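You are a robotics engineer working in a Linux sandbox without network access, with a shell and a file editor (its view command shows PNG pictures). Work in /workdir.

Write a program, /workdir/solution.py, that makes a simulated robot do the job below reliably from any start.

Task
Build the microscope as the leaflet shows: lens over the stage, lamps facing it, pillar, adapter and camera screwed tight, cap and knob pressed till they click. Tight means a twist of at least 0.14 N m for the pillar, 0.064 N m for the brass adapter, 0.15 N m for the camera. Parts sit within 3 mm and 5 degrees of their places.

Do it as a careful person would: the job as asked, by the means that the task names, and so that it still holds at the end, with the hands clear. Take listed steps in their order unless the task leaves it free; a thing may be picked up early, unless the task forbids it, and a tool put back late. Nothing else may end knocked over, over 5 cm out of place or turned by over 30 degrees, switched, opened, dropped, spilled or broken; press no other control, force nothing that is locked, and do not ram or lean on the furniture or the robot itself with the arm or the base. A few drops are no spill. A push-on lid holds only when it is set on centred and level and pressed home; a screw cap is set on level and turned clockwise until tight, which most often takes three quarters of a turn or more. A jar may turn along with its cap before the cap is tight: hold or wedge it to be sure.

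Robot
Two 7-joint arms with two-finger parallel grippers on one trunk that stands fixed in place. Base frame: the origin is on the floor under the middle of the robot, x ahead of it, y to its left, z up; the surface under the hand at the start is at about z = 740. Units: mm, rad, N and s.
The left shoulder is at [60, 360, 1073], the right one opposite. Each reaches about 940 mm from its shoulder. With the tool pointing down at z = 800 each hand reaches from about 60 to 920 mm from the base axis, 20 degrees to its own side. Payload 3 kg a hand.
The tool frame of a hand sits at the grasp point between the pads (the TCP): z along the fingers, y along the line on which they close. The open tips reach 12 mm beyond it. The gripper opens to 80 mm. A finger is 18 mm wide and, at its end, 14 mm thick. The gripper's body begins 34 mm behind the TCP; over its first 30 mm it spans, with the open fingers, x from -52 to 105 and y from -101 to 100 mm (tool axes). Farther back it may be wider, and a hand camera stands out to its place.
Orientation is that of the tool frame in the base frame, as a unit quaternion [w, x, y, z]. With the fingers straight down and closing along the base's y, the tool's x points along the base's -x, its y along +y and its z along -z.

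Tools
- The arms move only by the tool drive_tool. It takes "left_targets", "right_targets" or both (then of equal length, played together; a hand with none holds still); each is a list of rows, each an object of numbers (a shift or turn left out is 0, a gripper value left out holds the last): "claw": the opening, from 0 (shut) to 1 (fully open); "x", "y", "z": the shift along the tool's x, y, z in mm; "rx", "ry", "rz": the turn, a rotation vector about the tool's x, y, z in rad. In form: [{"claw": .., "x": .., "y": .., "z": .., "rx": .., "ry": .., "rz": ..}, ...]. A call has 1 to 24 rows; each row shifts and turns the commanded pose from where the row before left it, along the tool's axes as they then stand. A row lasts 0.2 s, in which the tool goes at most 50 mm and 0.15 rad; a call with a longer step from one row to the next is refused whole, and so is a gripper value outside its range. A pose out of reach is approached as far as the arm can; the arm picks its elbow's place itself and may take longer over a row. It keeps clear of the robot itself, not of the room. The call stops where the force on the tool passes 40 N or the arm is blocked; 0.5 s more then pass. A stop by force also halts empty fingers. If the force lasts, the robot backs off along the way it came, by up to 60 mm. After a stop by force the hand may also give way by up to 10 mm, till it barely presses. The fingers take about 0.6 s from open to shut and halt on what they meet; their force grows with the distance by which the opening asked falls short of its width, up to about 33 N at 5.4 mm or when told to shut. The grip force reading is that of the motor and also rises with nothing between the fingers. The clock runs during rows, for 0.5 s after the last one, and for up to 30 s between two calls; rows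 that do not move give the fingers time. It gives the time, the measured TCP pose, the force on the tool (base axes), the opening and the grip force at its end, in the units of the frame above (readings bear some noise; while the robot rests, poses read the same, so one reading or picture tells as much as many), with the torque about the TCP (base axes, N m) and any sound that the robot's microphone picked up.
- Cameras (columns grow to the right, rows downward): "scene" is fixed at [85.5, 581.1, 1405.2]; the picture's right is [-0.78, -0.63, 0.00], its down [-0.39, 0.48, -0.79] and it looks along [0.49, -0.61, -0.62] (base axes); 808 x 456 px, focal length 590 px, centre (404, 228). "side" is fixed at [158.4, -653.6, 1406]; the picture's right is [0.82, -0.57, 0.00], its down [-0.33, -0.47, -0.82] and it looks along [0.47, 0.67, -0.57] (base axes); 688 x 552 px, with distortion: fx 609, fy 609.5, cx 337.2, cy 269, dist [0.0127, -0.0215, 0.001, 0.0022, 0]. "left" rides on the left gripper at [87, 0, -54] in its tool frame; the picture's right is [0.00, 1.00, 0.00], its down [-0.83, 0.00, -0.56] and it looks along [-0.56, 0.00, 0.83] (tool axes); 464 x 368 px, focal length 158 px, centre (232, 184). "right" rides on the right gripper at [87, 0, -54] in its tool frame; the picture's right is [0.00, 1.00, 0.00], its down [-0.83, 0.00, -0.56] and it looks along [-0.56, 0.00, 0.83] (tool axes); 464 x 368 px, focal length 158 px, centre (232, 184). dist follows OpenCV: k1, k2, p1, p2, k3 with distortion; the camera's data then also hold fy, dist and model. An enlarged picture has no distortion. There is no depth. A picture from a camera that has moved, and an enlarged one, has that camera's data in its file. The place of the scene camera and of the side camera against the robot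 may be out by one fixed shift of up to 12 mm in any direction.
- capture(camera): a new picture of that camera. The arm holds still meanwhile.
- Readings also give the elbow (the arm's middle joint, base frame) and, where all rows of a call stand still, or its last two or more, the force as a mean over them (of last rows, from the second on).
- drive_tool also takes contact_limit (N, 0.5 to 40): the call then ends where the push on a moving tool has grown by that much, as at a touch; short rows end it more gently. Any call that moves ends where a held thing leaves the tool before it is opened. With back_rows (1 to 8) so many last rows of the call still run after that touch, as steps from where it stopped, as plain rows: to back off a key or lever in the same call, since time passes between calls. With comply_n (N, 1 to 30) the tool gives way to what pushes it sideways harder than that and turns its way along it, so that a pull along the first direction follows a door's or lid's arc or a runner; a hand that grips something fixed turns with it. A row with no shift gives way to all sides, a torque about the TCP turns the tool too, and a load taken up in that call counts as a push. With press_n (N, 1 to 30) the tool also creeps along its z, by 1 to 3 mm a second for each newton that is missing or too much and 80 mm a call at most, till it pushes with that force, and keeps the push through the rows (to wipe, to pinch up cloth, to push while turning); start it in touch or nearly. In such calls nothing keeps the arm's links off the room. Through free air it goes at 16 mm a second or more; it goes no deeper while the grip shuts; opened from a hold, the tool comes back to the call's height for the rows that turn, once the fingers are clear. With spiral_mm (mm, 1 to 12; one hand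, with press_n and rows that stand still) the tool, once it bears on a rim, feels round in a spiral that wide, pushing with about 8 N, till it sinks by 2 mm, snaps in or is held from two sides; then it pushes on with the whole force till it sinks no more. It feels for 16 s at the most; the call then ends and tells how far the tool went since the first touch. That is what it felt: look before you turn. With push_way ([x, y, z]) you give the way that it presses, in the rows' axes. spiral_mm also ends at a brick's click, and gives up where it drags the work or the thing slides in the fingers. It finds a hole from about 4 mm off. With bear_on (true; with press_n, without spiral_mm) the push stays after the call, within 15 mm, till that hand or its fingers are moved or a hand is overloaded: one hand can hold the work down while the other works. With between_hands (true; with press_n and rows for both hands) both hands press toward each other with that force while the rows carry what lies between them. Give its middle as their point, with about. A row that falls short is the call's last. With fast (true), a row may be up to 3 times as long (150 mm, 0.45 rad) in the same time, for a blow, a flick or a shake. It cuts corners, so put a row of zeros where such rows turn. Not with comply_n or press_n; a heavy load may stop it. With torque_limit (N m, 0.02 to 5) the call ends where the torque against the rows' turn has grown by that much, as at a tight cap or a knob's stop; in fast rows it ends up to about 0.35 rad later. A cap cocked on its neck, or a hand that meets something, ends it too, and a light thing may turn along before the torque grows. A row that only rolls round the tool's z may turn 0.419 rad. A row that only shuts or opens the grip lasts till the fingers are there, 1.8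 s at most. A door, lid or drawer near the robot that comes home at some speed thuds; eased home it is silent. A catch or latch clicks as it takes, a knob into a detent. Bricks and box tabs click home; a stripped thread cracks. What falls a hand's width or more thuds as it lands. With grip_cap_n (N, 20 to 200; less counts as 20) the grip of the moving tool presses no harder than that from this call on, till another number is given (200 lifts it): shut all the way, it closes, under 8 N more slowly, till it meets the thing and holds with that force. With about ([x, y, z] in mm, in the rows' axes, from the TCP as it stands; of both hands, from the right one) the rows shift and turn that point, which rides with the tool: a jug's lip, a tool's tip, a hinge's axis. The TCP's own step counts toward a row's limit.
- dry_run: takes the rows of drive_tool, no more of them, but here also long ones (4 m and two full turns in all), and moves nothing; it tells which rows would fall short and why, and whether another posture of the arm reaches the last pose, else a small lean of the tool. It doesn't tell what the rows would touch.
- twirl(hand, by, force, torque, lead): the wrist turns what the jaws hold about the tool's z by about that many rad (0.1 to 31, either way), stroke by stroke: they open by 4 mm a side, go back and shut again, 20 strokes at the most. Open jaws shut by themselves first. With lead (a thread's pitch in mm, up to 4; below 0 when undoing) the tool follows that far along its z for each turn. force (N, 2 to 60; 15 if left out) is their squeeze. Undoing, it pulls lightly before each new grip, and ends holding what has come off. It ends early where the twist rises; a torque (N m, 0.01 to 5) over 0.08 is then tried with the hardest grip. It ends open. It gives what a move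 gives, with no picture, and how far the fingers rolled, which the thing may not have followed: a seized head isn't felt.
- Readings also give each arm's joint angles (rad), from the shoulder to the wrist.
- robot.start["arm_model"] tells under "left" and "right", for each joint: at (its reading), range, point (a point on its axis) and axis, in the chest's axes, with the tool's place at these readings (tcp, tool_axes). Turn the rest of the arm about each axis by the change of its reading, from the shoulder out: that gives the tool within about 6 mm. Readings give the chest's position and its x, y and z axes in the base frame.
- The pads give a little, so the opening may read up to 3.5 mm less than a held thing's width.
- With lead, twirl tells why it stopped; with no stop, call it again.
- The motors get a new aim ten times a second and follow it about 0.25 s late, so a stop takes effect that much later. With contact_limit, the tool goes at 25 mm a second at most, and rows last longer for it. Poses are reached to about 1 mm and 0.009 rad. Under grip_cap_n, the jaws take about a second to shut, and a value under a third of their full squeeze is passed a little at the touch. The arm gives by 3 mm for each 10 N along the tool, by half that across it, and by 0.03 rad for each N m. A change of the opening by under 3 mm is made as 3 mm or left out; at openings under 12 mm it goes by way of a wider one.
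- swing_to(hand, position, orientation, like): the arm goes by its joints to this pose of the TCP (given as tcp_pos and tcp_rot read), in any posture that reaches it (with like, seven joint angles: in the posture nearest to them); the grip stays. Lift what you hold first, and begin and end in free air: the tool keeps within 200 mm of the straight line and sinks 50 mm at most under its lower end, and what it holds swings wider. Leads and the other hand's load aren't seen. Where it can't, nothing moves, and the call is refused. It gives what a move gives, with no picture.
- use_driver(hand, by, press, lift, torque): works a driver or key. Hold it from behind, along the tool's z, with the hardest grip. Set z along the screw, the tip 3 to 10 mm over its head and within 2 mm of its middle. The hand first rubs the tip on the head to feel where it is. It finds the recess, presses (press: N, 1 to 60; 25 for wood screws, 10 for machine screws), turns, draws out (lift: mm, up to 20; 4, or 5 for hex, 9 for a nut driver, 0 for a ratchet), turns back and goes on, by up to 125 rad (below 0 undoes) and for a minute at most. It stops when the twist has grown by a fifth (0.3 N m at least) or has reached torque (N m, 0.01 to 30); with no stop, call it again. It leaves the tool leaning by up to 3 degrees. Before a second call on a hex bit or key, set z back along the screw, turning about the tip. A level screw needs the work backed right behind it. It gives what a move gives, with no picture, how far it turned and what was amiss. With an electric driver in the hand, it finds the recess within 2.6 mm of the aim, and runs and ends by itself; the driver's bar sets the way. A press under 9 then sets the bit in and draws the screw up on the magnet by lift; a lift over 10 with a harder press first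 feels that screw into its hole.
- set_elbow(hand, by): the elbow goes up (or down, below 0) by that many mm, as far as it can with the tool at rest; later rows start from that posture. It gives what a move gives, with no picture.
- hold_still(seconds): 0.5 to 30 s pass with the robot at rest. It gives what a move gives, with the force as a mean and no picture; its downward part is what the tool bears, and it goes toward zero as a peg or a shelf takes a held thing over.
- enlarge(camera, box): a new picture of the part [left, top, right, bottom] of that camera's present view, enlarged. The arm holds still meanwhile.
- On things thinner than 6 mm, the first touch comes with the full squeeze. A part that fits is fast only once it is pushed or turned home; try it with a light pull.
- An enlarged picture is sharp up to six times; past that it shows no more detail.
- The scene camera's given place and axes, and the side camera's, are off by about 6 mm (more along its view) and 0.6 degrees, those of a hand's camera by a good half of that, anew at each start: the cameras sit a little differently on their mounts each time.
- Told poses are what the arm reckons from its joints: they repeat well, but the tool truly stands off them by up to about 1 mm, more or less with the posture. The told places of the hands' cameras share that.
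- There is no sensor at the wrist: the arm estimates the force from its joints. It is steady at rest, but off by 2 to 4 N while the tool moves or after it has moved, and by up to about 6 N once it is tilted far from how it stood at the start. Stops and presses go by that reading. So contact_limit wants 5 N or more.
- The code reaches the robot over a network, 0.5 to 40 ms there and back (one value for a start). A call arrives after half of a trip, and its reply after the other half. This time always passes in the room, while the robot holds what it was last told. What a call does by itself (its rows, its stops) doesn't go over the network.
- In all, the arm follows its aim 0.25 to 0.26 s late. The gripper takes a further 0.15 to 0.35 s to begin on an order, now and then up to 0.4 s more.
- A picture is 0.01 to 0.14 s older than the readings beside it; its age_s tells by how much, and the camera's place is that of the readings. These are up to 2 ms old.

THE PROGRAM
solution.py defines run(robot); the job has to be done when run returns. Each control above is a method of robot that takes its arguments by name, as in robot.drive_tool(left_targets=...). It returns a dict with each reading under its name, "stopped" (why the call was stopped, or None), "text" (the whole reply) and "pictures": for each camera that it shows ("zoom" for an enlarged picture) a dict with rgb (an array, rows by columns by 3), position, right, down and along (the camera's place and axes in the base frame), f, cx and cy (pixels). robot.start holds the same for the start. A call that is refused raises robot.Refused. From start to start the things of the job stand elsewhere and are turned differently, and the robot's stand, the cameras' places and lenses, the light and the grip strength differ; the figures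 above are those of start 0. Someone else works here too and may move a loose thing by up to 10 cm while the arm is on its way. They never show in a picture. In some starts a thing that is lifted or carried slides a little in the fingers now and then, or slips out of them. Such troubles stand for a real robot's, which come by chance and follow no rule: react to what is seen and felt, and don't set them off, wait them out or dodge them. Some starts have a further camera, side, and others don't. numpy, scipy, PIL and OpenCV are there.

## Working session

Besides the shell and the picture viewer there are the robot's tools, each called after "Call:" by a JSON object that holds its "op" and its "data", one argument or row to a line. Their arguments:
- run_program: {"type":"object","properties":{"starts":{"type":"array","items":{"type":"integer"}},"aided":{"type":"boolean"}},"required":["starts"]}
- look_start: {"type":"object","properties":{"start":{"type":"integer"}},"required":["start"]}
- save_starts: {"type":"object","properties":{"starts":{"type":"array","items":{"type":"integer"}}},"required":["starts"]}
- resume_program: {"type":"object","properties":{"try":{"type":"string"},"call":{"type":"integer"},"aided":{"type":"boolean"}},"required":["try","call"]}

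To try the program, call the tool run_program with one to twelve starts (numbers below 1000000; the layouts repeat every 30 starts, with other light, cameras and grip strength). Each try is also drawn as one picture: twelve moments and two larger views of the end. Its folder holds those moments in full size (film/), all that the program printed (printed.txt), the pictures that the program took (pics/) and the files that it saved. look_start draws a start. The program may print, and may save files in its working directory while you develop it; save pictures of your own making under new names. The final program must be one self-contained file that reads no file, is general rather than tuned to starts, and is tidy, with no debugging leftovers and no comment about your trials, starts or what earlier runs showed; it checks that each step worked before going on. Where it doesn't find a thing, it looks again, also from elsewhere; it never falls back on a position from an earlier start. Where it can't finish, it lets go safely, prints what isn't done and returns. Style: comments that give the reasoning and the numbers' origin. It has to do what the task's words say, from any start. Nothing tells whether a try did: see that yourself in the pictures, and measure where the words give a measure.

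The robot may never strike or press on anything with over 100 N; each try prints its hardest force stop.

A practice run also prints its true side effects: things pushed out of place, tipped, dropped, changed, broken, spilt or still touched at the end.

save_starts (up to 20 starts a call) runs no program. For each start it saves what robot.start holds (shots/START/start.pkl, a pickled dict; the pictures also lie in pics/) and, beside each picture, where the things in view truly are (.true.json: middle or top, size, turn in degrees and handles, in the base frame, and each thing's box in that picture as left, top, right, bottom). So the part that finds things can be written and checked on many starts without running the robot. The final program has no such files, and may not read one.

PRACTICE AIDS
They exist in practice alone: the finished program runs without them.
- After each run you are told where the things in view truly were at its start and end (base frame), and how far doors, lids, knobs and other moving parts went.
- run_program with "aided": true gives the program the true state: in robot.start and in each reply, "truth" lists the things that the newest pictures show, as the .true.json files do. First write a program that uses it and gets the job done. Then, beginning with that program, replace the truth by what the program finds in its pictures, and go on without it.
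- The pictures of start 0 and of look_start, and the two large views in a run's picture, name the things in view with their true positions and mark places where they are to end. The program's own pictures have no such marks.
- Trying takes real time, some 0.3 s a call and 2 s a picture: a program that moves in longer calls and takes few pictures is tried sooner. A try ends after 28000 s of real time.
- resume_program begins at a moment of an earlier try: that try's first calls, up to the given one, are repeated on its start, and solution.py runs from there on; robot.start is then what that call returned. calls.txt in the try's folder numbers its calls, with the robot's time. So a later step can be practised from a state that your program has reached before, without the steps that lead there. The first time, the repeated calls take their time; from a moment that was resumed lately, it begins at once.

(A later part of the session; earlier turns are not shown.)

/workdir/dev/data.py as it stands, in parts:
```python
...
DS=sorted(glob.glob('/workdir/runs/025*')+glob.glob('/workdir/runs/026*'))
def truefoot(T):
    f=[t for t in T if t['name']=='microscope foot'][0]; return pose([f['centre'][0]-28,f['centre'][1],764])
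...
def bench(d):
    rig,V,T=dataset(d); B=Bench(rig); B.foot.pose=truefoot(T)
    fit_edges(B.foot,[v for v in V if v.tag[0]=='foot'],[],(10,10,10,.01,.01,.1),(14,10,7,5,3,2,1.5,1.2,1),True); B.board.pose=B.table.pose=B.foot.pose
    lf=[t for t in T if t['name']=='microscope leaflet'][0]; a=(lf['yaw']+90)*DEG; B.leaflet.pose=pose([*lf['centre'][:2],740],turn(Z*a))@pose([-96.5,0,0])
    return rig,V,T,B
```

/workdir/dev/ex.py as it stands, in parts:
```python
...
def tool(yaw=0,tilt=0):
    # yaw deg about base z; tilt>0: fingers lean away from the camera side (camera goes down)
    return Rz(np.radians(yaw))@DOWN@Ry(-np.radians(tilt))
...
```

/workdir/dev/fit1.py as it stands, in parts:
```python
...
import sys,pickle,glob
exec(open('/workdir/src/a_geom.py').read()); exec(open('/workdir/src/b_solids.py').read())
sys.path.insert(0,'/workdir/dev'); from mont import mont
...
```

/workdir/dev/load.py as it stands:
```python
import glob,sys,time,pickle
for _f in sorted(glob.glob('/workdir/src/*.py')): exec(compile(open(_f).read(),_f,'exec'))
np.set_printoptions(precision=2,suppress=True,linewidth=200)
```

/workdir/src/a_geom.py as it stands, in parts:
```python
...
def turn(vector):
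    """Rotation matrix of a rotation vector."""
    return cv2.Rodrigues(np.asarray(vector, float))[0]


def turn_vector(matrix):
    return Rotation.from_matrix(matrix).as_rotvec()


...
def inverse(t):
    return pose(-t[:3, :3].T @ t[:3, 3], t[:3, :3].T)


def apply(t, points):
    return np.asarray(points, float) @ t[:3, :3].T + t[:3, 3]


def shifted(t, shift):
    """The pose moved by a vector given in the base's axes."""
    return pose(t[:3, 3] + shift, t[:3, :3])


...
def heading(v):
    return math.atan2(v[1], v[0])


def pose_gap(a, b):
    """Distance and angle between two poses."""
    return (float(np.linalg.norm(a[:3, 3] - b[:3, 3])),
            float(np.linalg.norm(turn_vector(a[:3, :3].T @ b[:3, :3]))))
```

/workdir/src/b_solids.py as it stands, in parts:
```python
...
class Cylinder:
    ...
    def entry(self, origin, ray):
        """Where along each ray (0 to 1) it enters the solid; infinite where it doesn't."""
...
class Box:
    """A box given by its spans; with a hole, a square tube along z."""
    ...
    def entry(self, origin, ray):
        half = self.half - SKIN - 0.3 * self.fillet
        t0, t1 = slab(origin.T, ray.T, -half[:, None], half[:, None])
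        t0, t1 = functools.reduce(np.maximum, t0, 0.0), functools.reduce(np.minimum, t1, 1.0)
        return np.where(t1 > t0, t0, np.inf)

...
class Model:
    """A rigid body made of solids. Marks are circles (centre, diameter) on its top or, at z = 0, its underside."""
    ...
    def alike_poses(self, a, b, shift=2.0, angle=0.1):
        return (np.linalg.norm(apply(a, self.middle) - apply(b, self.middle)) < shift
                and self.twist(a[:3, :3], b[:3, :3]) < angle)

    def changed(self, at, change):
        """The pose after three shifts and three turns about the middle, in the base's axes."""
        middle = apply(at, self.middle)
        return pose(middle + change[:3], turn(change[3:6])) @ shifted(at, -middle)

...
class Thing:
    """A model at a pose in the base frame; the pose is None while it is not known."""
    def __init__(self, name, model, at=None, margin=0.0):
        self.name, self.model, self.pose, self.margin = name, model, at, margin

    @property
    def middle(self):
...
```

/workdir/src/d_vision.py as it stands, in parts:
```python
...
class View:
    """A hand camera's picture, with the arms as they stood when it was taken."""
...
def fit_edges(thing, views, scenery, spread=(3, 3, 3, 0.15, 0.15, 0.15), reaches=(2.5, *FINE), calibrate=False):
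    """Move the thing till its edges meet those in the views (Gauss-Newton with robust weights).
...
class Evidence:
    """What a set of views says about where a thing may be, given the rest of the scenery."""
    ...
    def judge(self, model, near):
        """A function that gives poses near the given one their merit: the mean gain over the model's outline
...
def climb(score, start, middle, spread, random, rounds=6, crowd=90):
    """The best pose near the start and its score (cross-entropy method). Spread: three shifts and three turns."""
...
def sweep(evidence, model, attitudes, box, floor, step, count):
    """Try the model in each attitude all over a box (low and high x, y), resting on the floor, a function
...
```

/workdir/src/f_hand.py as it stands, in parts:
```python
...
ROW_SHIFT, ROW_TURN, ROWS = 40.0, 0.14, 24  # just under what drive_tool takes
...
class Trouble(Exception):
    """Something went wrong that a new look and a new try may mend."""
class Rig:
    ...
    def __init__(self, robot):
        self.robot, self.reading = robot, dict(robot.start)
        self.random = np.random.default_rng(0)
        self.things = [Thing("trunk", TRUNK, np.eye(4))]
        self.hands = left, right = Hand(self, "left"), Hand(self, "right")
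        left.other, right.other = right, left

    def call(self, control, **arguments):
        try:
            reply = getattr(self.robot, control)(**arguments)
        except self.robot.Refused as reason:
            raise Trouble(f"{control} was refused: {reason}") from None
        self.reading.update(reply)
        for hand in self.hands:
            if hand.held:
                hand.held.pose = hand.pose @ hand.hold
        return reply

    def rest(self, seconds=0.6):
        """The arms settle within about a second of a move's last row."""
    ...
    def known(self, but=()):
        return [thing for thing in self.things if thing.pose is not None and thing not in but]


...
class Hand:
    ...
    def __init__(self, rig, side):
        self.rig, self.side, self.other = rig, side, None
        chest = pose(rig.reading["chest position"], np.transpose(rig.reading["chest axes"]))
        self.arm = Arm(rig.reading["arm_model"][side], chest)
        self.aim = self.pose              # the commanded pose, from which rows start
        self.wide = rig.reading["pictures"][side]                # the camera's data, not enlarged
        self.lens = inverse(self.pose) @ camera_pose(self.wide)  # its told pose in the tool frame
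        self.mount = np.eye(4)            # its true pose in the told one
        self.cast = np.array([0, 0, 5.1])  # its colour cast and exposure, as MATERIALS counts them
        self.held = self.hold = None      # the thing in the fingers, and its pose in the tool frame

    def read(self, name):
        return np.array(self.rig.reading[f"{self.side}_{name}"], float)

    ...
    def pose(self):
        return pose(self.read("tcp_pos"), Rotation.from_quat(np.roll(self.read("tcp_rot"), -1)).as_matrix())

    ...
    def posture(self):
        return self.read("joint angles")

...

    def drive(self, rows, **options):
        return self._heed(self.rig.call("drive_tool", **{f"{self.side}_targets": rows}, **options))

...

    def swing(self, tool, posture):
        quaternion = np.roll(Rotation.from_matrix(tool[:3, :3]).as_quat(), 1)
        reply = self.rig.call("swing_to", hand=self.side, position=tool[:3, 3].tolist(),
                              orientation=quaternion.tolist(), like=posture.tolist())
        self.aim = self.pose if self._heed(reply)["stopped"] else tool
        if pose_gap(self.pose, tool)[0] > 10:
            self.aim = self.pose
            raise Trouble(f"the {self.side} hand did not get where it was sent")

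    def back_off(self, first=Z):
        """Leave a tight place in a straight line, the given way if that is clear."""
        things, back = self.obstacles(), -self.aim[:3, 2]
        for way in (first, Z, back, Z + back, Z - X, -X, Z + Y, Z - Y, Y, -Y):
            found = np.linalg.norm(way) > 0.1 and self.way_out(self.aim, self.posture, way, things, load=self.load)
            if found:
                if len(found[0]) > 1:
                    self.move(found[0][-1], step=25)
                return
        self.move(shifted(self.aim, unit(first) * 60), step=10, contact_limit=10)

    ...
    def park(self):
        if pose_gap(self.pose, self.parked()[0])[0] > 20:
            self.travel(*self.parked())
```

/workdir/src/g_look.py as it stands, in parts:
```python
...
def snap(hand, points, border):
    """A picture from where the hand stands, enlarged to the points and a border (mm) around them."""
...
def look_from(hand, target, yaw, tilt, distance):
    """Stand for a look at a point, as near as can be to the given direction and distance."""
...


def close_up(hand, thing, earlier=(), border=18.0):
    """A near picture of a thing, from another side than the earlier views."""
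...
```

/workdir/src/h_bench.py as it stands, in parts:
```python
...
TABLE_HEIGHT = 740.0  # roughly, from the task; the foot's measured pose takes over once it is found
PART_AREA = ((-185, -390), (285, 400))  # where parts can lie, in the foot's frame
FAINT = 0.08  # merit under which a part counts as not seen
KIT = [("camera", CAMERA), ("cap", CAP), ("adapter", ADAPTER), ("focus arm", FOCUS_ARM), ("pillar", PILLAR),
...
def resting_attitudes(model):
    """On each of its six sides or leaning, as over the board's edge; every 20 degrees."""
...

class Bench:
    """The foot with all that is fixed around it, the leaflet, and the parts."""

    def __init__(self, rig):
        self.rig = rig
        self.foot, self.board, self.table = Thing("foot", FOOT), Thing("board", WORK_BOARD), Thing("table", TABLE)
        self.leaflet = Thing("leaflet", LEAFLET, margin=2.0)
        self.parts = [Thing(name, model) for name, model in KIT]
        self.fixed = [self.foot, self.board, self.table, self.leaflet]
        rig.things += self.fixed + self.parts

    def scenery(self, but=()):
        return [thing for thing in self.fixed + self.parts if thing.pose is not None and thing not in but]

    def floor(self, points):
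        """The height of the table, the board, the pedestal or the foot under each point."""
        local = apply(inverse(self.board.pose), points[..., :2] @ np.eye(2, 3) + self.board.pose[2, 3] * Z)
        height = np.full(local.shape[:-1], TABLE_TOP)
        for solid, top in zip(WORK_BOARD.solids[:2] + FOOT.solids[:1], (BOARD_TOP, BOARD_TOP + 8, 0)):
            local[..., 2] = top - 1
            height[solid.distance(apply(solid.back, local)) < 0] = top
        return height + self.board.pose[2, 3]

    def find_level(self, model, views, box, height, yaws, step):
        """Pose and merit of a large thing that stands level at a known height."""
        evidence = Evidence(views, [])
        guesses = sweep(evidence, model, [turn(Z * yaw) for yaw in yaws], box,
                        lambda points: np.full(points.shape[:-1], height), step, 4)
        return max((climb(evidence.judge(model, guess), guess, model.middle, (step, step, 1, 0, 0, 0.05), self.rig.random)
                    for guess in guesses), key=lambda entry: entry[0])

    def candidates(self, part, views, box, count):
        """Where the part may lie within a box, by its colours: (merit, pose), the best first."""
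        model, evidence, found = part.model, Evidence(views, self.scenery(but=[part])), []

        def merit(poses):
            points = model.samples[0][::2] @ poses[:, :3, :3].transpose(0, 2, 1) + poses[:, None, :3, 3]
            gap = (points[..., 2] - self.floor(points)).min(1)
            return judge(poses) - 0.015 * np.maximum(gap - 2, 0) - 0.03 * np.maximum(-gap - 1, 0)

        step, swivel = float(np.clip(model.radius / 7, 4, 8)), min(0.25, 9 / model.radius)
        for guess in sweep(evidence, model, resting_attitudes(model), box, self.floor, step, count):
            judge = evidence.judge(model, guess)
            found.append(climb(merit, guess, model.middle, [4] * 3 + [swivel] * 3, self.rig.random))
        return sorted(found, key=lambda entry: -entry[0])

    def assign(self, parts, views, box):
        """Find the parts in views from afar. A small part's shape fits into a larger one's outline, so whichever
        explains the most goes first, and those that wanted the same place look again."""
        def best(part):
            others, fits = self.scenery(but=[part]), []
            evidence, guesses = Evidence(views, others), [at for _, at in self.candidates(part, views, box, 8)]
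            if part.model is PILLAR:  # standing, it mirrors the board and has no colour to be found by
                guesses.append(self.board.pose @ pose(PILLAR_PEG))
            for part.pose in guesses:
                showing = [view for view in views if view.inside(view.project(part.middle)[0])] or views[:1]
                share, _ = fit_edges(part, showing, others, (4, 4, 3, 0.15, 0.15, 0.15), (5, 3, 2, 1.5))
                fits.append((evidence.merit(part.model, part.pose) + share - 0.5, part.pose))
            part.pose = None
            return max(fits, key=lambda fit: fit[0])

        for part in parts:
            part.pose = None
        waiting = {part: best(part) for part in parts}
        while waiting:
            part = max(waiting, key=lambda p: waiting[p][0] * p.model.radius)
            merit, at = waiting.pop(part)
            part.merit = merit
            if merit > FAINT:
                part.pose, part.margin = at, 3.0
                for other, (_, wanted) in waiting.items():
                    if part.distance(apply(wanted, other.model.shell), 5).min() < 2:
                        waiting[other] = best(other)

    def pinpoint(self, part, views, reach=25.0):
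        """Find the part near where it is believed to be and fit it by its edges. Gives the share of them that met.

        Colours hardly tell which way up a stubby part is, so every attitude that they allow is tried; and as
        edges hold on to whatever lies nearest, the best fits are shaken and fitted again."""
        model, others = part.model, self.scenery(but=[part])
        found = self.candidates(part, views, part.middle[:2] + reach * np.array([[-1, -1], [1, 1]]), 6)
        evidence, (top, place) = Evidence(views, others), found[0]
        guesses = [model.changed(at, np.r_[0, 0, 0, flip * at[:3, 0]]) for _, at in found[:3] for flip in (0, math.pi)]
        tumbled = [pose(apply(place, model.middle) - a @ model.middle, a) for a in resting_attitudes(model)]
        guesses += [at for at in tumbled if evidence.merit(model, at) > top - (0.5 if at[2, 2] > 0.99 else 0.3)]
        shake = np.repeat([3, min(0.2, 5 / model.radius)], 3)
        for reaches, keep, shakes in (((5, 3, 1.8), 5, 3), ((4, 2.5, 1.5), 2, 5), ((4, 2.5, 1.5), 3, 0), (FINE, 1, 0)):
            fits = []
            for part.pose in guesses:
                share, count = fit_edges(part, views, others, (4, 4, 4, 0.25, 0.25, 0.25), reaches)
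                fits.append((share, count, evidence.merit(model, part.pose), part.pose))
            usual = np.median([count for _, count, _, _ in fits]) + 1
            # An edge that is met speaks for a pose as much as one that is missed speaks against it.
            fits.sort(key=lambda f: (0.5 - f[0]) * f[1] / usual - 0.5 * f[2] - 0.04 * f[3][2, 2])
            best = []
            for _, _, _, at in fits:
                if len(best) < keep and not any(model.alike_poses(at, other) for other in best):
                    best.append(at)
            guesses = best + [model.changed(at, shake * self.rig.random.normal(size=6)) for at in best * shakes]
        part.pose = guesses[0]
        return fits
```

```bash
cd /workdir && for r in 020 021 022; do echo == $r; cut -c1-200 runs/${r}_start5/log.txt | grep -v "^$" | tail -22; done | cut -c1-170; grep -rhi "since the first touch" runs/01[2-9]*/log.txt | cut -c1-420 | sed 's/left_mean force[^|]*|//;s/right_mean force[^|]*|//' | head -8; grep -rh "stopped\|felt\|feel" runs/01[2-9]*/calls.txt | cut -c1-200| head -3
```

```text
== 020
air 0.02 0.1 stopped in row 3 (left hand): the torque grew by the amount asked; the commanded pose is now the measured one 45
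air 0.02 0.3 stopped in row 5 (left hand): the torque grew by the amount asked; the commanded pose is now the measured one -8
air 0.04 0.1 stopped in row 2 (left hand): the torque grew by the amount asked; the commanded pose is now the measured one 48
air 0.04 0.3 None -51
air 0.06 0.1 stopped in row 12 (left hand): the torque grew by the amount asked; the commanded pose is now the measured one -9
air 0.06 0.3 None -50
air 0.09 0.1 stopped in row 2 (left hand): the torque grew by the amount asked; the commanded pose is now the measured one 48
air 0.09 0.3 None -50
air 0.12 0.1 None -50
air 0.12 0.3 None -51
stroke [t306.6]  || stopped in row 4 (right hand): the torque grew by the amount asked; the commanded pose is now the measured one || p[479.3  85.5 890.3] F[-0.1 -2.1  0.
      s arm [522, 85, 854] y-90 t2 |  lens [481, 85, 833] y-87 t2 | apter [480, 85, 884] y176 t2
   at yaw 29.9
again
stroke [t315.1]  || stopped in row 9 (right hand): the torque grew by the amount asked; the commanded pose is now the measured one || p[480.7  85.3 888.2] F[-1.1 -0.2  0.
      s arm [522, 84, 854] y-90 t1 |  lens [481, 84, 835] y-73 t1 | apter [481, 83, 886] y90 t1
   at yaw -38.6
shut [t332.1]  || left_mean force: [-0.68, -1.09, -0.32] | right_mean force: [0.01, -1.12, 0.26] || p[499.5 -69.6 783.5] F[ 0.3 -1.6 -0.1] Tq[0.01, -0.02, -0.14] w43.8 g3
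lift [t333.4]  ||  || p[497.8 -68.5 894.5] F[ 0.1 -0.5 -0.8] Tq[0.07, 0.03, -0.23] w43.8 g32.0
cam down [t341.6]  || stopped in row 5 (right hand): the force on the tool changed by as much as was asked; the commanded pose now lies on the row's line, as far along as
      s arm [522, 85, 854] y-90 t2 |  lens [481, 86, 834] y-78 t1 | apter [480, 85, 884] y85 t1 | amera [479, 84, 922] y50 t1
== 021
press 12 F0 -2.5 F1 [-0.8  1.  -2.8] Tz -0.07 0.02 turn 90 tot 632  False
      s arm [524, 84, 854] y-89 t2 |  lens [482, 84, 837] y61 t1 | apter [482, 83, 885] y-12 t1 | amera [482, 82, 922] y-81 t1
press 12 F0 -4.4 F1 [ 1.2 -1.8 -4.7] Tz 0.04 -0.02 turn 90 tot 722  False
      s arm [524, 84, 854] y-90 t2 |  lens [482, 84, 837] y62 t2 | apter [482, 83, 886] y-11 t2 | amera [481, 82, 922] y-81 t2
press 12 F0 -2.5 F1 [ 0.5  1.6 -3.9] Tz -0.10 -0.11 turn 90 tot 812  False
      s arm [524, 85, 854] y-90 t2 |  lens [482, 85, 837] y62 t2 | apter [482, 83, 886] y-11 t2 | amera [482, 82, 923] y-81 t2
press 12 F0 -3.1 F1 [-1.1 -0.9 -3.8] Tz -0.01 -0.08 turn 90 tot 902  False
      s arm [524, 84, 854] y-90 t2 |  lens [482, 84, 838] y62 t2 | apter [482, 83, 887] y-11 t2 | amera [482, 82, 924] y-81 t2
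press 12 F0 -3.9 F1 [-1.3 -1.  -3.8] Tz -0.03 -0.10 turn 90 tot 992  False
      s arm [524, 84, 854] y-90 t2 |  lens [482, 84, 839] y62 t2 | apter [482, 83, 887] y-11 t2 | amera [482, 82, 924] y-81 t2
press 20 F0 -2.3 F1 [-0.8 -0.8 -1.5] Tz -0.04 -0.02 turn 90 tot 1082  False
      s arm [524, 85, 854] y-90 t2 |  lens [482, 85, 838] y73 t2 | apter [482, 83, 887] y0 t2 | amera [481, 82, 923] y-81 t2
press 20 F0 -4.9 F1 [ 1.  -0.1 -3.2] Tz -0.12 -0.07 turn 90 tot 1172  False
      s arm [524, 84, 854] y-90 t2 |  lens [482, 84, 839] y73 t1 | apter [482, 83, 888] y0 t1 | amera [481, 82, 925] y-81 t1
press 28 F0 0.5 F1 [-2.6  1.3  5.1] Tz -0.17 -0.07 turn 90 tot 1262  False
      s arm [524, 84, 854] y-90 t2 |  lens [482, 84, 840] y164 t1 | apter [482, 83, 888] y91 t1 | amera [482, 82, 925] y-81 t1
press 28 F0 1.5 F1 [ 0.4 -2.8 -0.6] Tz 0.03 -0.07 turn 90 tot 1353  False
      s arm [524, 84, 854] y-90 t2 |  lens [483, 84, 841] y-145 t1 | apter [482, 83, 889] y142 t1 | amera [482, 82, 926] y-82 t1
press 35 F0 3.7 F1 [-1.3  1.1  4. ] Tz -0.08 -0.12 turn 90 tot 1443  False
      s arm [524, 84, 854] y-89 t2 |  lens [482, 83, 841] y-55 t1 | apter [482, 83, 890] y-128 t1 | amera [481, 82, 926] y-82 t1
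press 35 F0 2.6 F1 [-0.2 -1.5  2. ] Tz -0.07 -0.06 turn 90 tot 1533  False
      s arm [524, 84, 854] y-89 t2 |  lens [483, 84, 841] y36 t1 | apter [482, 83, 890] y-37 t1 | amera [481, 82, 926] y-81 t1
== 022
15 0.15 ['F 13>1 z885.9 Tz -0.23>-0.06 turn 2 STOP ', 'F 14>2 z886.6 Tz -0.17>-0.10 turn 6 STOP ']
15 0.2 ['F 14>13 z886.8 Tz -0.20>0.02 turn 30  ', 'F 14>13 z886.6 Tz -0.25>-0.09 turn 29  ']
15 0.25 ['F 13>11 z886.1 Tz -0.25>-0.05 turn 30  ', 'F 14>11 z886.4 Tz -0.17>-0.04 turn 29  ']
15 0.3 ['F 13>11 z886.5 Tz -0.25>-0.03 turn 30  ', 'F 16>14 z886.4 Tz -0.23>0.03 turn 30  ']
15 0.35 ['F 16>12 z886.2 Tz -0.15>-0.01 turn 30  ', 'F 14>14 z886.1 Tz -0.19>0.09 turn 30  ']
15 0.4 ['F 15>15 z886.0 Tz -0.23>-0.01 turn 29  ', 'F 14>15 z885.5 Tz -0.32>0.05 turn 30  ']
15 0.5 ['F 16>14 z886.1 Tz -0.22>0.00 turn 30  ', 'F 16>12 z886.0 Tz -0.24>0.11 turn 30  ']
      s arm [524, 85, 854] y-91 t2 |  lens [484, 86, 833] y137 t2 | apter [482, 86, 882] y64 t2
30 0.15 ['F 29>1 z885.5 Tz -0.18>-0.07 turn 3 STOP ', 'F 28>0 z883.8 Tz -0.38>-0.13 turn 3 STOP ']
30 0.2 ['F 29>-1 z886.3 Tz -0.24>-0.03 turn 4 STOP ', 'F 30>-0 z884.9 Tz -0.16>0.01 turn 4 STOP ']
30 0.25 ['F 29>1 z886.3 Tz -0.18>-0.08 turn 6 STOP ', 'F 29>2 z883.3 Tz -0.18>-0.07 turn 4 STOP ']
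30 0.3 ['F 29>1 z884.6 Tz -0.23>-0.13 turn 7 STOP ', 'F 28>2 z884.8 Tz -0.26>-0.10 turn 12 STOP ']
30 0.35 ['F 29>-1 z885.9 Tz -0.26>-0.03 turn 4 STOP ', 'F 28>25 z885.9 Tz -0.20>0.08 turn 29  ']
30 0.4 ['F 30>26 z884.1 Tz -0.21>0.10 turn 29  ', 'F 29>22 z886.4 Tz -0.31>0.08 turn 29  ']
30 0.5 ['F 29>24 z885.9 Tz -0.22>0.14 turn 29  ', 'F 28>26 z886.5 Tz -0.29>0.16 turn 29  ']
      s arm [527, 81, 854] y-86 t2 |  lens [486, 78, 833] y-14 t2 | apter [484, 78, 882] y-87 t2
disc spiral [t27.3]  ||   the left tool went since the first touch: [-1.6, 0.1, -2.2] | stopped in row 3 (left hand): it sank and bears again, or is held from two sides; the commanded pose is now the measured one || p[579.5  34.7 776.9] F[ 1.8 -2.  -1.1] Tq[0.4, -0.25, 0.08] w56.2 g43.6
knob spiral [t50.9]  ||   the left tool went since the first touch: [-0.6, 0.3, -7.4] | heard: snap | stopped in row 3 (left hand): it sank and bears again, or is held from two sides; the commanded pose is now the measured one || p[531.7  89.3 780.5] F[-0.7  0.5  0.5] Tq[0.27, -0.15, -0.13] w20.5 g43.3
pillar spiral [t74.6]  ||   the left tool went since the first touch: [-0.2, 0.1, 0.0] | stopped in row 3 (left hand): it sank and bears again, or is held from two sides; the commanded pose is now the measured one || p[670.4  35.3 929.3] F[-0.1  0.2 -1.8] Tq[0.09, -0.26, 0.1] w24.7 g43.6
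cap spiral [t282.0]  ||   the right tool went since the first touch: [0.0, 0.8, -6.0] | heard: snap | stopped in row 3 (right hand): it sank and bears again, or is held from two sides; the commanded pose is now the measured one || p[670.4  35.8 957.2] F[-0.2  0.2  0.3] Tq[0.2, 0.05, -0.13] w28.3 g44.1
ad spiral [t357.0]  ||   the right tool went since the first touch: [0.3, 0.6, -0.2] || p[581.   34.7 862.7] F[-0.6  0.4  5.8] Tq[0.06, 0.02, -0.05] w33.0 g44.1
cap spiral [t293.1]  ||   the right tool went since the first touch: [-0.2, 0.0, -1.2] | heard: snap | stopped in row 3 (right hand): it sank and bears again, or is held from two sides; the commanded pose is now the measured one || p[669.3  35.8 951.7] F[-0.5 -1.6  2.4] Tq[0.18, 0.24, -0.1] w28.5 g43.8
ad spiral [t365.8]  ||   the right tool went since the first touch: [-0.1, 0.2, 0.0] || p[580.3  34.2 862.1] F[ 0.6 -3.8  6. ] Tq[0.08, 0.0, -0.25] w33.0 g43.9
pillar spiral [t23.6]  ||   the left tool went since the first touch: [0.0, 0.1, 0.0] | stopped in row 3 (left hand): it sank and bears again, or is held from two sides; the commanded pose is now the measured one || p[569.8  84.7 929.4] F[-0.7  0.  -2.4] Tq[-0.01, -0.03, -0.08] w25.0 g32.2
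```

```bash
cd /workdir
python3 - <<'E'
def sub(f,a,b):
    s=open(f).read(); assert s.count(a)==1,(f,a,s.count(a)); open(f,'w').write(s.replace(a,b))
f='src/f_hand.py'
sub(f,'''        self.random = np.random.default_rng(0)
''','''        self.random = np.random.default_rng(0)
        self.clicks = 0
''')
sub(f,'''        self.reading.update(reply)
        for hand in self.hands:
            if hand.held:
                hand.held.pose = hand.pose @ hand.hold
        return reply
''','''        self.reading.update(reply)
        self.clicks += bool(re.search(r"heard:.*(snap|click)", reply["text"]))
        for hand in self.hands:
            if hand.held:
                hand.held.pose = hand.pose @ hand.hold
        return reply
''')
sub(f,'''        self.rig, self.side, self.other = rig, side, None
''','''        self.rig, self.side, self.sign, self.other = rig, side, 1 if side == "left" else -1, None
''')
sub(f,'''        self.held = self.hold = None      # the thing in the fingers, and its pose in the tool frame
''','''        self.held = self.hold = None      # the thing in the fingers, and its pose in the tool frame
        self.dock = None                  # where and how it was taken
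''')
s=open(f).read(); i=s.index('    def drive('); j=s.index('    def swing(')
s=s[:i]+'''    def _order(self, control, aim, **arguments):
        """Send a move and keep track of where the robot aims. Raises on the stops that nobody asked for."""
        reply = self.rig.call(control, **arguments)
        stop = reply["stopped"] or ""
        self.aim = self.pose if stop else aim
        if self.held and ("left the tool" in stop or self.width < 0.5 * self.dock.grip.width):
            raise self.lose()
        if "passed its limit" in stop or "blocked" in stop:
            raise Trouble(f"the {self.side} hand ran into something")
        gap, twist = pose_gap(self.pose, self.aim)
        if "out of reach" in reply["text"] and (gap > 4 or twist > 0.05) or gap > 20:
            self.aim = self.pose
            raise Trouble(f"the {self.side} hand fell {gap:.0f} mm short of its aim")
        return stop

    def lose(self):
        part, self.held = self.held, None
        part.astray = True
        return Trouble(f"the {part.name} slipped out of the {self.side} hand")

    def drive(self, rows, aim, **options):
        return self._order("drive_tool", aim, **{f"{self.side}_targets": rows}, **options)

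    def follow(self, path, **options):
        """Pass through poses that lie a row apart. Gives the reason if a limit ended the move."""
        for first in range(0, len(path), ROWS):
            poses = [self.aim, *path[first:first + ROWS]]
            steps = [inverse(a) @ b for a, b in zip(poses, poses[1:])]
            rows = [dict(zip(("x", "y", "z", "rx", "ry", "rz"), np.r_[s[:3, 3], turn_vector(s[:3, :3])].round(5).tolist()))
                    for s in steps]
            stop = self.drive(rows, poses[-1], **options)
            if stop:
                return stop
        return ""

    def move(self, goal, step=ROW_SHIFT, linger=0, **options):
        """Go straight to a pose, and stay there for some rows."""
        start = self.aim
        shift, spin = goal[:3, 3] - start[:3, 3], turn_vector(start[:3, :3].T @ goal[:3, :3])
        count = max(1, math.ceil(np.linalg.norm(shift) / step), math.ceil(np.linalg.norm(spin) / ROW_TURN))

        def between(share):
            return pose(start[:3, 3] + share * shift, start[:3, :3] @ turn(share * spin))

        stop = self.follow([between(min(1, (i + 1) / count)) for i in range(count + linger)], **options)
        if "'s line" in stop or "s' line" in stop:  # after a touch the robot aims at the nearest point of its way
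            self.aim = between((self.aim[:3, 3] - start[:3, 3]) @ shift / max(shift @ shift, 1e-6))
        return stop

    def grip(self, opening):
        self.drive([{"claw": min(1.0, opening / FULL_OPENING)}], self.aim)

'''+s[j:]
i=s.index('    def swing('); j=s.index('    def back_off(')
s=s[:i]+'''    def swing(self, tool, posture):
        quaternion = np.roll(Rotation.from_matrix(tool[:3, :3]).as_quat(), 1)
        self._order("swing_to", tool, hand=self.side, position=tool[:3, 3].tolist(), orientation=quaternion.tolist(),
                    like=posture.tolist())

'''+s[j:]
open(f,'w').write(s)
sub('src/b_solids.py','''        self.name, self.model, self.pose, self.margin = name, model, at, margin
''','''        self.name, self.model, self.pose, self.margin = name, model, at, margin
        self.astray = False  # it is known not to be at that pose any more
''')
f='src/h_bench.py'
sub(f,'''            part.merit = merit
''','')
sub(f,'''                part.pose, part.margin = at, 3.0
''','''                part.pose, part.margin, part.astray = at, 3.0, False
''')
sub(f,'''        guesses = [model.changed(at, np.r_[0, 0, 0, flip * at[:3, 0]]) for _, at in found[:3] for flip in (0, math.pi)]
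''','''        guesses = [model.changed(at, np.r_[0, 0, 0, flip * at[:3, 0]])
                   for at in [part.pose] + [at for _, at in found[:3]] for flip in (0, math.pi)]
''')
sub(f,'''        part.pose = guesses[0]
        return fits
''','''        part.pose = guesses[0]
        return fits[0][0]
''')
sub(f,'FAINT = 0.08  # merit under which a part counts as not seen','FAINT = 0.2  # merit under which a part counts as not seen')
sub(f,'''        self.fixed = [self.foot, self.board, self.table, self.leaflet]
''','''        self.fixed = [self.foot, self.board, self.table, self.leaflet]  # and the parts, once they are built in
''')
sub(f,'''        return [thing for thing in self.fixed + self.parts if thing.pose is not None and thing not in but]
''','''        return [thing for thing in self.rig.known(but) if thing in self.fixed + self.parts]
''')
sub('src/f_hand.py','''if thing.pose is not None and thing not in but]''','''if thing.pose is not None and not thing.astray and thing not in but]''')
E
cat > src/i_scout.py <<'E'
# ----------------------------------------------------------------------------
# Where to look
# ----------------------------------------------------------------------------

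SURE = 0.5  # share of its edges that a thing meets when it is truly there; right fits meet 0.6 to 1, wrong places 0.3
WORKSPACE = ((400, -250), (800, 300))  # where a foot could stand for both arms to work on it
# Room that may hold something before it has been looked at: parts as high as the pillar, and the leaflet behind them.
UNSEEN_TABLE = Model([Box((250, 700), (-1000, 1000), (600, 935), MAT), Box((700, 1200), (-1000, 1000), (600, 1015), MAT)])
UNSEEN_BENCH = Model([Box((-200, 215), (-1000, 1000), (-100, 165), MAT),
                      Box((0, 100), (-330, 330), (0, 300), MAT, frame=pose((185, 0, TABLE_TOP), turn(Y * 27 * DEG)))])


def explore(bench, attempt):
    """The first look round: the foot, the cameras' mounts, the leaflet, the parts. Each attempt looks from elsewhere."""
    rig, foot = bench.rig, bench.foot
    for thing in bench.fixed:
        thing.pose = None
    bench.unseen.model, bench.unseen.pose = UNSEEN_TABLE, np.eye(4)
    views = []
    for hand in rig.hands:
        hand.other.park()
        look_from(hand, np.array([580, hand.sign * (60 + 90 * attempt), TABLE_HEIGHT]), -0.5 * hand.sign, 0, 520)
        views.append(View(rig.call("capture", camera=hand.side)["pictures"][hand.side], hand))
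    _, at = bench.find_level(FOOT_ON_BOARD, views, WORKSPACE, TABLE_HEIGHT, np.arange(-30, 31, 6) * DEG, 14)
    foot.pose = bench.board.pose = bench.table.pose = bench.unseen.pose = at
    bench.unseen.model = UNSEEN_BENCH

    # The foot seen from all round is the gauge for the cameras, which sit up to 8 mm off their told places.
    gauge, views = [], []
    for hand in rig.hands[::-1]:
        hand.other.park()
        for yaw, tilt, distance in ((40, 0, 340), (0, 25, 400), (0, -30, 320), (-45, 10, 340), (-95, 0, 340)):
            look_from(hand, foot.middle, hand.sign * (yaw + 7 * attempt) * DEG, tilt * DEG, distance)
            gauge.append(snap(hand, apply(at, FOOT.shell), 25))
            if tilt > 20:  # this one also sees the leaflet
                views.append(snap(hand, apply(at, [(x, y, z) for x, z in ((200, -24), (380, 240)) for y in (-310, 310)]), 0))
        views += scan(bench, hand)
    share, _ = fit_edges(foot, gauge, [], (10, 10, 10, 0.01, 0.01, 0.1), (20, 14, 10, 7, 5, 3, 2, 1.5, 1.2, 1), True)
    if share < SURE:
        raise Trouble("the foot was not found")
    bench.board.pose = bench.table.pose = foot.pose
    bench.find_leaflet(views)
    bench.assign(bench.parts, views, bench.area(PART_AREA))
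    bench.unseen.pose = None


def scan(bench, hand):
    """Views of the hand's half of the bench: four cells, each from two sides."""
    cells, views = [(-70, 90), (-70, 270), (145, 270), (145, 90)], []
    for yaw, order in ((-45, cells), (25, cells[::-1])):
        for x, y in order:
            views.append(look_over(hand, apply(bench.board.pose, (x, hand.sign * y, -10)), yaw, 105))
    return views


def look_over(hand, middle, yaw, reach):
    """A steep view of a square of the bench; the yaw is varied a little, so that no two searches see the same."""
    look_from(hand, middle, hand.sign * (yaw + hand.rig.random.uniform(-8, 8)) * DEG, -8 * DEG, 340)
    return snap(hand, middle + reach * np.array([X + Y, X - Y, Y - X, -X - Y]), 0)


def nearer_hands(rig, point):
    return sorted(rig.hands, key=lambda hand: -hand.sign * point[1])


def search(bench, part, everywhere):
    """Look for a part around where it was last, or for all the loose parts all over the bench."""
    if everywhere or part.pose is None:
        views = []
        for hand in bench.rig.hands:
            hand.other.park()
            views += scan(bench, hand)
        bench.assign([p for p in bench.parts if p not in bench.fixed], views, bench.area(PART_AREA))
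    else:
        middle, hand = np.append(part.middle[:2], bench.floor(part.middle)), nearer_hands(bench.rig, part.middle)[0]
        hand.other.park()
        views = [look_over(hand, middle, yaw, 150) for yaw in (-70, 0, 60)]
        bench.assign([part], views, middle[:2] + 150 * np.array([[-1, -1], [1, 1]]))


def close_ups(hand, thing, border=18.0):
    hand.other.park()
    first = close_up(hand, thing, [], border)
    return [first, close_up(hand, thing, [first], border)]


def locate(bench, part):
    """Measure a part's pose from near by. Where it isn't, search for it, farther each time."""
    for searches in range(4):
        if part.pose is not None and not part.astray:
            believed = part.pose
            if bench.pinpoint(part, close_ups(nearer_hands(bench.rig, part.middle)[0], part)) > SURE:
                part.margin = 1.0
                return
            part.pose, part.astray = believed, True
        if searches < 3:
            search(bench, part, everywhere=searches > 0)
    raise Trouble(f"the {part.name} was not found")
E
python3 - <<'E'
def sub(f,a,b):
    s=open(f).read(); assert s.count(a)==1,(f,a,s.count(a)); open(f,'w').write(s.replace(a,b))
f='/workdir/src/h_bench.py'
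sub(f,'''        rig.things += self.fixed + self.parts
''','''        self.unseen = Thing("unseen room", None)
        rig.things += self.fixed + self.parts + [self.unseen]
''')
sub(f,'''    def floor(self, points):''','''    def area(self, box):
        """A box in the board's frame as one in the base frame."""
        corners = apply(self.board.pose, [(x, y, 0) for x, _ in box for _, y in box])
        return np.array([corners.min(0), corners.max(0)])[:, :2]

    def floor(self, points):''')
sub(f,'''    def candidates(''','''    def find_leaflet(self, views):
        """The leaflet only matters as an obstacle. A printed line runs 10 mm inside its edge, so several fits are tried."""
        height = self.board.pose[2, 3] + TABLE_TOP - 1
        _, guess = self.find_level(LEAFLET_ON_MAT, views, self.area(LEAFLET_AREA), height, np.arange(-24, 25, 3) * DEG, 8)
        fits = []
        for shift, twist in itertools.product((-14, -7, 0, 7), (-0.03, 0, 0.03)):
            self.leaflet.pose = shifted(guess, (height + 1 - guess[2, 3]) * Z) @ pose(shift * X, turn(twist * Z))
            share, _ = fit_edges(self.leaflet, views, self.scenery(), (5, 8, 0.5, 0.002, 0.004, 0.03), (5, 4, 3, 2, 1.5))
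            fits.append((share, self.leaflet.pose))
        share, self.leaflet.pose = max(fits, key=lambda fit: fit[0])
        if share < SURE:
            raise Trouble("the leaflet was not found")

    def candidates(''')
sub(f,'''FAINT =''','''LEAFLET_AREA = ((180, -170), (360, 170))
FAINT =''')
E
cat > /tmp/t5.py <<'E'
exec(open('dev/data.py').read())
for d in DS[int(sys.argv[1])::2]:
    rig,V,T,B=bench(d); F=B.foot.pose; L=B.leaflet.pose; t0=time.time()
    B.find_leaflet([v for v in V if v.tag[0] in('leaflet','survey')]); e=inverse(L)@B.leaflet.pose
    for h in rig.hands: h.mount=np.eye(4)
    m,at=B.find_level(FOOT_ON_BOARD,[v for v in V if v.tag[0]=='over'],WORKSPACE,740,np.arange(-30,31,6)*DEG,14); B.foot.pose=at
    s=fit_edges(B.foot,[v for v in V if v.tag[0]=='foot'],[],(10,10,10,.01,.01,.1),(20,14,10,7,5,3,2,1.5,1.2,1),True)
    print(d[-2:],e[:3,3].round(),np.degrees(turn_vector(e[:3,:3])).round(1),'%.1fs'%(time.time()-t0),'foot %.2f'%m,(at-F)[:3,3].round(),'%.2f'%s[0],(B.foot.pose-truefoot(T))[:3,3])
E
(OMP_NUM_THREADS=1 python3 /tmp/t5.py 0 & OMP_NUM_THREADS=1 python3 /tmp/t5.py 1; wait) 2>&1 | tail -14; grep -rho "stopped in row[^|]*line[^|]*" runs/*/log.txt | sort | uniq -c | sort -rn | head -2
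```

```text
44 [-0.  0.  2.] [-0.  -0.   0.4] 3.6s foot 0.28 [ 3.  4. -1.] 0.90 [-0.51  0.53  1.21]
Traceback (most recent call last):
  File "/tmp/t5.py", line 4, in <module>
    B.find_leaflet([v for v in V if v.tag[0] in('leaflet','survey')]); e=inverse(L)@B.leaflet.pose
    ~~~~~~~~~~~~~~^^^^^^^^^^^^^^^^^^^^^^^^^^^^^^^^^^^^^^^^^^^^^^^^^^^
  File "/workdir/src/h_bench.py", line 72, in find_leaflet
    raise Trouble("the leaflet was not found")
Trouble: the leaflet was not found
37 [-1. -1. -0.] [ 0.  -0.   0.5] 2.3s foot 0.18 [ -0. -14.  -1.] 0.86 [-0.66 -0.62 -0.26]
31 [-1.  0.  0.] [0.1 0.1 0.1] 3.5s foot 0.27 [8. 7. 0.] 0.89 [-1.55  0.53 -0.11]
39 [0. 8. 2.] [-0.1 -0.1 -0. ] 3.8s foot 0.19 [ 0.  5. -1.] 0.88 [ 0.06 -0.23  0.5 ]
46 [ 1. -2.  1.] [-0.1  0.1  0.5] 3.6s foot 0.21 [ -0. -15.  -2.] 0.89 [ 0.36 -0.79 -0.16]
54 [-0.  1.  1.] [-0.   0.1  0.1] 3.4s foot 0.25 [ 5.  9. -0.] 0.89 [-0.05  0.49  0.09]
57 [ 1. -0.  1.] [-0.   0.1 -0.2] 3.3s foot 0.25 [ 11. -11.   0.] 0.90 [-0.04 -0.03 -0.09]
      2 stopped in row 5 (right hand): the force on the tool changed by as much as was asked; the commanded pose now lies on the row's line, as far along as the tool got 
      1 stopped in row 7 (left hand): the force on the tool changed by as much as was asked; the commanded pose now lies on the row's line, as far along as the tool got 
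```

```bash
cd /workdir && sed -i "s/if \"'s line\" in stop or \"s' line\" in stop:/if \"row's line\" in stop:/" src/f_hand.py && cat > /tmp/t5.py <<'E'
exec(open('dev/data.py').read())
MS={'old':LEAFLET_ON_MAT,
'b':Model([Box((0, 1), (-210, 210), (0, 120), LIGHT, frame=LEAN), Box((10, 110), (-245, -212), (-1, 0), MAT), Box((10, 110), (212, 245), (-1, 0), MAT)]),
'c':Model([Box((0, 1), (-210, 210), (0, 45), LIGHT, frame=LEAN), Box((-22, 60), (-245, -212), (-1, 0), MAT), Box((-22, 60), (212, 245), (-1, 0), MAT),Box((-22, 0), (170, 210), (-1, 0), MAT),Box((-22, 0), (-210, -170), (-1, 0), MAT)])}
for d in DS[int(sys.argv[1])::2]:
    rig,V,T,B=bench(d); F=B.foot.pose; L=B.leaflet.pose; vs=[v for v in V if v.tag[0] in('leaflet','survey')]; o=d[-2:]+str((inverse(F)@L)[:2,3].round())+' %.0f'%np.degrees(heading(L[:3,0]))
    for k,M in MS.items():
        o+=' '+k
        for r in range(2):
            m,g=B.find_level(M,vs,B.area(LEAFLET_AREA),F[2,3]-25,np.arange(-24,25,3)*DEG,8); e=inverse(L)@g; o+=' (%.0f %.0f %.0f)'%(e[0,3],e[1,3],np.degrees(heading(e[:3,0])))
    print(o)
E
(OMP_NUM_THREADS=1 python3 /tmp/t5.py 0 & OMP_NUM_THREADS=1 python3 /tmp/t5.py 1; wait) 2>&1 | tail -14
```

```text
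37[265.  78.] -12 old (5 -0 1) (4 -0 1) b (-13 -10 3) (-13 -10 3) c (5 -7 6) (5 -8 6)
31[249. -20.] 0 old (-1 1 0) (-3 1 1) b (-11 1 -2) (-7 -7 -1) c (-7 -3 1) (-7 -3 1)
39[190. -14.] 1 old (16 5 2) (18 3 3) b (-16 -1 2) (-9 0 -2) c (2 -5 1) (-1 -5 1)
46[263.  30.] 1 old (-5 2 -2) (-2 3 -1) b (-12 -1 2) (-7 -2 2) c (-2 6 -1) (-3 5 -2)
54[246.  31.] 0 old (3 4 3) (7 5 2) b (-14 1 1) (-12 1 0) c (11 -7 6) (9 -8 8)
57[253. -92.] 5 old (1 4 -3) (-0 3 -3) b (10 -5 1) (9 0 -4) c (-3 -0 -3) (-0 -0 -4)
38[ 252. -108.] -1 old (-3 -1 2) (-1 -0 2) b (-92 60 1) (-94 76 0) c (-0 2 2) (-5 5 1)
34[267.  22.] 11 old (1 5 -1) (5 -12 1) b (35 -11 -4) (46 -9 -4) c (6 -9 1) (7 -9 0)
44[247. -54.] 2 old (3 2 0) (4 2 1) b (9 3 -4) (-1 5 -3) c (-4 -3 0) (-2 4 -1)
52[270. -14.] 13 old (96 -18 -37) (7 2 -1) b (22 1 -13) (23 1 -12) c (67 50 -29) (84 51 -32)
56[256.  10.] 6 old (-1 5 -0) (-1 4 -0) b (2 3 -5) (-3 5 -7) c (-3 -8 -1) (-2 4 -2)
59[236.  28.] -1 old (9 4 1) (6 4 1) b (-13 -7 4) (-13 -7 3) c (7 -8 3) (6 -8 3)
```

```bash
cd /workdir && python3 - <<'E'
def sub(f,a,b):
    s=open(f).read(); assert s.count(a)==1,(f,a,s.count(a)); open(f,'w').write(s.replace(a,b))
f='src/h_bench.py'
s=open(f).read()
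i=s.index('    def find_level'); j=s.index('    def candidates(')
s=s[:i]+'''    def find_level(self, model, views, box, height, yaws, step):
        """Where a large thing may stand level at a known height, the best pose first."""
        evidence = Evidence(views, [])
        guesses = sweep(evidence, model, [turn(Z * yaw) for yaw in yaws], box,
                        lambda points: np.full(points.shape[:-1], height), step, 6)
        found = [climb(evidence.judge(model, guess), guess, model.middle, (step, step, 0, 0, 0, 0.05), self.rig.random)
                 for guess in guesses]
        return [at for _, at in sorted(found, key=lambda entry: -entry[0])]

    def find_leaflet(self, views):
        """The leaflet only matters as an obstacle."""
        height = self.board.pose[2, 3] + TABLE_TOP - 1
        guesses = self.find_level(LEAFLET_ON_MAT, views, self.area(LEAFLET_AREA), height, np.arange(-24, 25, 3) * DEG, 8)
        if self.best_fit(self.leaflet, guesses, views, (10, 10, 0.5, 0.002, 0.004, 0.04), scale=2.2) < SURE:
            raise Trouble("the leaflet was not found")

    def best_fit(self, thing, guesses, views, spread, scale=1.0, merit=lambda at: 0.0):
        """Fit the thing by its edges from each guess and keep the best; gives the share of its edges that met.
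        As edges hold on to whatever lies nearest, the best fits are shaken and fitted again."""
        model, others = thing.model, self.scenery(but=[thing])
        for reaches, keep, shakes in (((5, 3, 1.8), 5, 3), ((4, 2.5, 1.5), 2, 5), ((4, 2.5, 1.5), 3, 0), (FINE, 1, 0)):
            fits = []
            for thing.pose in guesses:
                fits.append((*fit_edges(thing, views, others, spread, scale * np.array(reaches)), thing.pose))
            usual = np.median([count for _, count, _ in fits]) + 1
            # An edge that is met speaks for a pose as much as one that is missed speaks against it.
            fits.sort(key=lambda fit: (0.5 - fit[0]) * fit[1] / usual - merit(fit[2]))
            best = []
            for _, _, at in fits:
                if len(best) < keep and not any(model.alike_poses(at, other) for other in best):
                    best.append(at)
            guesses = best + [model.changed(at, 0.8 * self.rig.random.normal(size=6) * spread) for at in best * shakes]
        thing.pose = guesses[0]
        return fits[0][0]

'''+s[j:]
i=s.index('    def pinpoint')
s=s[:i]+'''    def pinpoint(self, part, views):
        """Find the part within 25 mm of where it is believed to be. Gives the share of its edges that met.

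        Colours hardly tell which way up a stubby part is, so every attitude that they allow is tried."""
        model, evidence = part.model, Evidence(views, self.scenery(but=[part]))
        found = self.candidates(part, views, square(part.middle, 25), 6)
        guesses = [model.changed(at, np.r_[0, 0, 0, flip * at[:3, 0]])
                   for at in [part.pose] + [at for _, at in found[:3]] for flip in (0, math.pi)]
        top, middle = found[0][0], apply(found[0][1], model.middle)
        tumbled = [pose(middle - a @ model.middle, a) for a in resting_attitudes(model)]
        guesses += [at for at in tumbled if evidence.merit(model, at) > top - (0.5 if at[2, 2] > 0.99 else 0.3)]
        return self.best_fit(part, guesses, views, np.repeat([4, min(0.25, 7 / model.radius)], 3),
                             merit=lambda at: 0.5 * evidence.merit(model, at) + 0.04 * at[2, 2])
'''
s=s.replace('''class Bench:''','''def square(middle, reach):
    return middle[:2] + reach * np.array([[-1, -1], [1, 1]])


class Bench:''')
s=s.replace('''FAINT =''','''SURE = 0.5  # share of its edges that a thing meets when it is truly there: right fits meet 0.6 to 1, wrong places 0.3
FAINT =''')
open(f,'w').write(s)
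f='src/i_scout.py'
sub(f,'''SURE = 0.5  # share of its edges that a thing meets when it is truly there; right fits meet 0.6 to 1, wrong places 0.3
''','')
sub(f,'''    _, at = bench.find_level(FOOT_ON_BOARD, views, WORKSPACE, TABLE_HEIGHT, np.arange(-30, 31, 6) * DEG, 14)
''','''    at = bench.find_level(FOOT_ON_BOARD, views, WORKSPACE, TABLE_HEIGHT, np.arange(-30, 31, 6) * DEG, 14)[0]
''')
sub(f,'middle[:2] + 150 * np.array([[-1, -1], [1, 1]])','square(middle, 150)')
E
cat > /tmp/t5.py <<'E'
exec(open('dev/data.py').read())
for d in DS[int(sys.argv[1])::2]:
    rig,V,T,B=bench(d); F=B.foot.pose; L=B.leaflet.pose; t0=time.time(); o=d[-2:]
    for r in range(2):
        try: B.find_leaflet([v for v in V if v.tag[0] in('leaflet','survey')])
        except Trouble: o+=' FAIL'
        e=inverse(L)@B.leaflet.pose; o+=' %s %s'%(e[:3,3].round(),np.degrees(turn_vector(e[:3,:3])).round(1))
    for h in rig.hands: h.mount=np.eye(4)
    at=B.find_level(FOOT_ON_BOARD,[v for v in V if v.tag[0]=='over'],WORKSPACE,740,np.arange(-30,31,6)*DEG,14)[0]; B.foot.pose=at
    s=fit_edges(B.foot,[v for v in V if v.tag[0]=='foot'],[],(10,10,10,.01,.01,.1),(20,14,10,7,5,3,2,1.5,1.2,1),True)
    print(o,'%.1fs'%(time.time()-t0),'foot',(at-F)[:3,3].round(),'%.2f'%s[0],(B.foot.pose-truefoot(T))[:3,3])
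E
(OMP_NUM_THREADS=1 python3 /tmp/t5.py 0 & OMP_NUM_THREADS=1 python3 /tmp/t5.py 1; wait) 2>&1 | tail -14
```

```text
37 [-1. -1. -0.] [-0.   0.1  0.4] [-1. -1. -0.] [0.  0.1 0.5] 6.0s foot [  1. -16.   0.] 0.86 [-0.66 -0.63 -0.25]
31 [-2.  0.  1.] [0.1 0.2 0.2] [-2.  0.  1.] [0.1 0.2 0.2] 8.7s foot [ 10. -13.   0.] 0.89 [-1.55  0.51 -0.11]
39 [10. -1. -1.] [-0.1 -1.7  0.1] [-0. -1.  2.] [-0.1 -0.1 -0. ] 9.2s foot [-0.  6. -1.] 0.88 [ 0.06 -0.23  0.5 ]
46 [ 0. -2.  1.] [-0.1  0.2  0.5] [ 0. -2.  1.] [-0.1  0.2  0.5] 9.0s foot [7. 7. 0.] 0.89 [ 0.36 -0.77 -0.15]
54 [-1.  1.  2.] [-0.   0.2  0.1] [-1.  1.  2.] [-0.   0.3  0.1] 9.6s foot [ 5.  9. -0.] 0.89 [-0.05  0.49  0.09]
57 [ 0. -0.  1.] [ 0.   0.2 -0.2] [ 0. -0.  1.] [ 0.   0.2 -0.2] 9.3s foot [12. -9.  0.] 0.90 [-0.04 -0.03 -0.09]
38 [-1. -1.  2.] [-0.   0.5  0.3] [ 0. -1.  1.] [0.  0.2 0.4] 5.7s foot [ 0. -7. -0.] 0.87 [0.18 0.01 0.08]
34 [-1.  3.  0.] [ 0.1  0.3 -0.3] [-1.  3.  0.] [ 0.1  0.3 -0.3] 9.2s foot [-1. -7.  1.] 0.88 [-0.55  1.01 -0.92]
44 [-1.  0.  3.] [-0.   0.1  0.4] [-1.  0.  3.] [-0.   0.1  0.4] 9.0s foot [ 3.  4. -1.] 0.90 [-0.51  0.53  1.2 ]
52 [ 0. -0.  1.] [ 0.1  0.1 -0.1] [ 0. -0.  1.] [ 0.1  0.1 -0.1] 9.3s foot [-16. -16.   0.] 0.89 [ 0.52  0.08 -0.1 ]
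56 [ 1. -1.  1.] [0.1 0.2 0.4] [ 1. -1.  1.] [0.1 0.2 0.4] 10.1s foot [12. -8. -0.] 0.87 [0.78 0.4  0.36]
59 [-0. -0.  2.] [ 0.  -0.1  0.2] [-0. -0.  2.] [ 0.  -0.   0.2] 8.7s foot [ 8. -7. -0.] 0.88 [-0.26  0.6   0.08]
```

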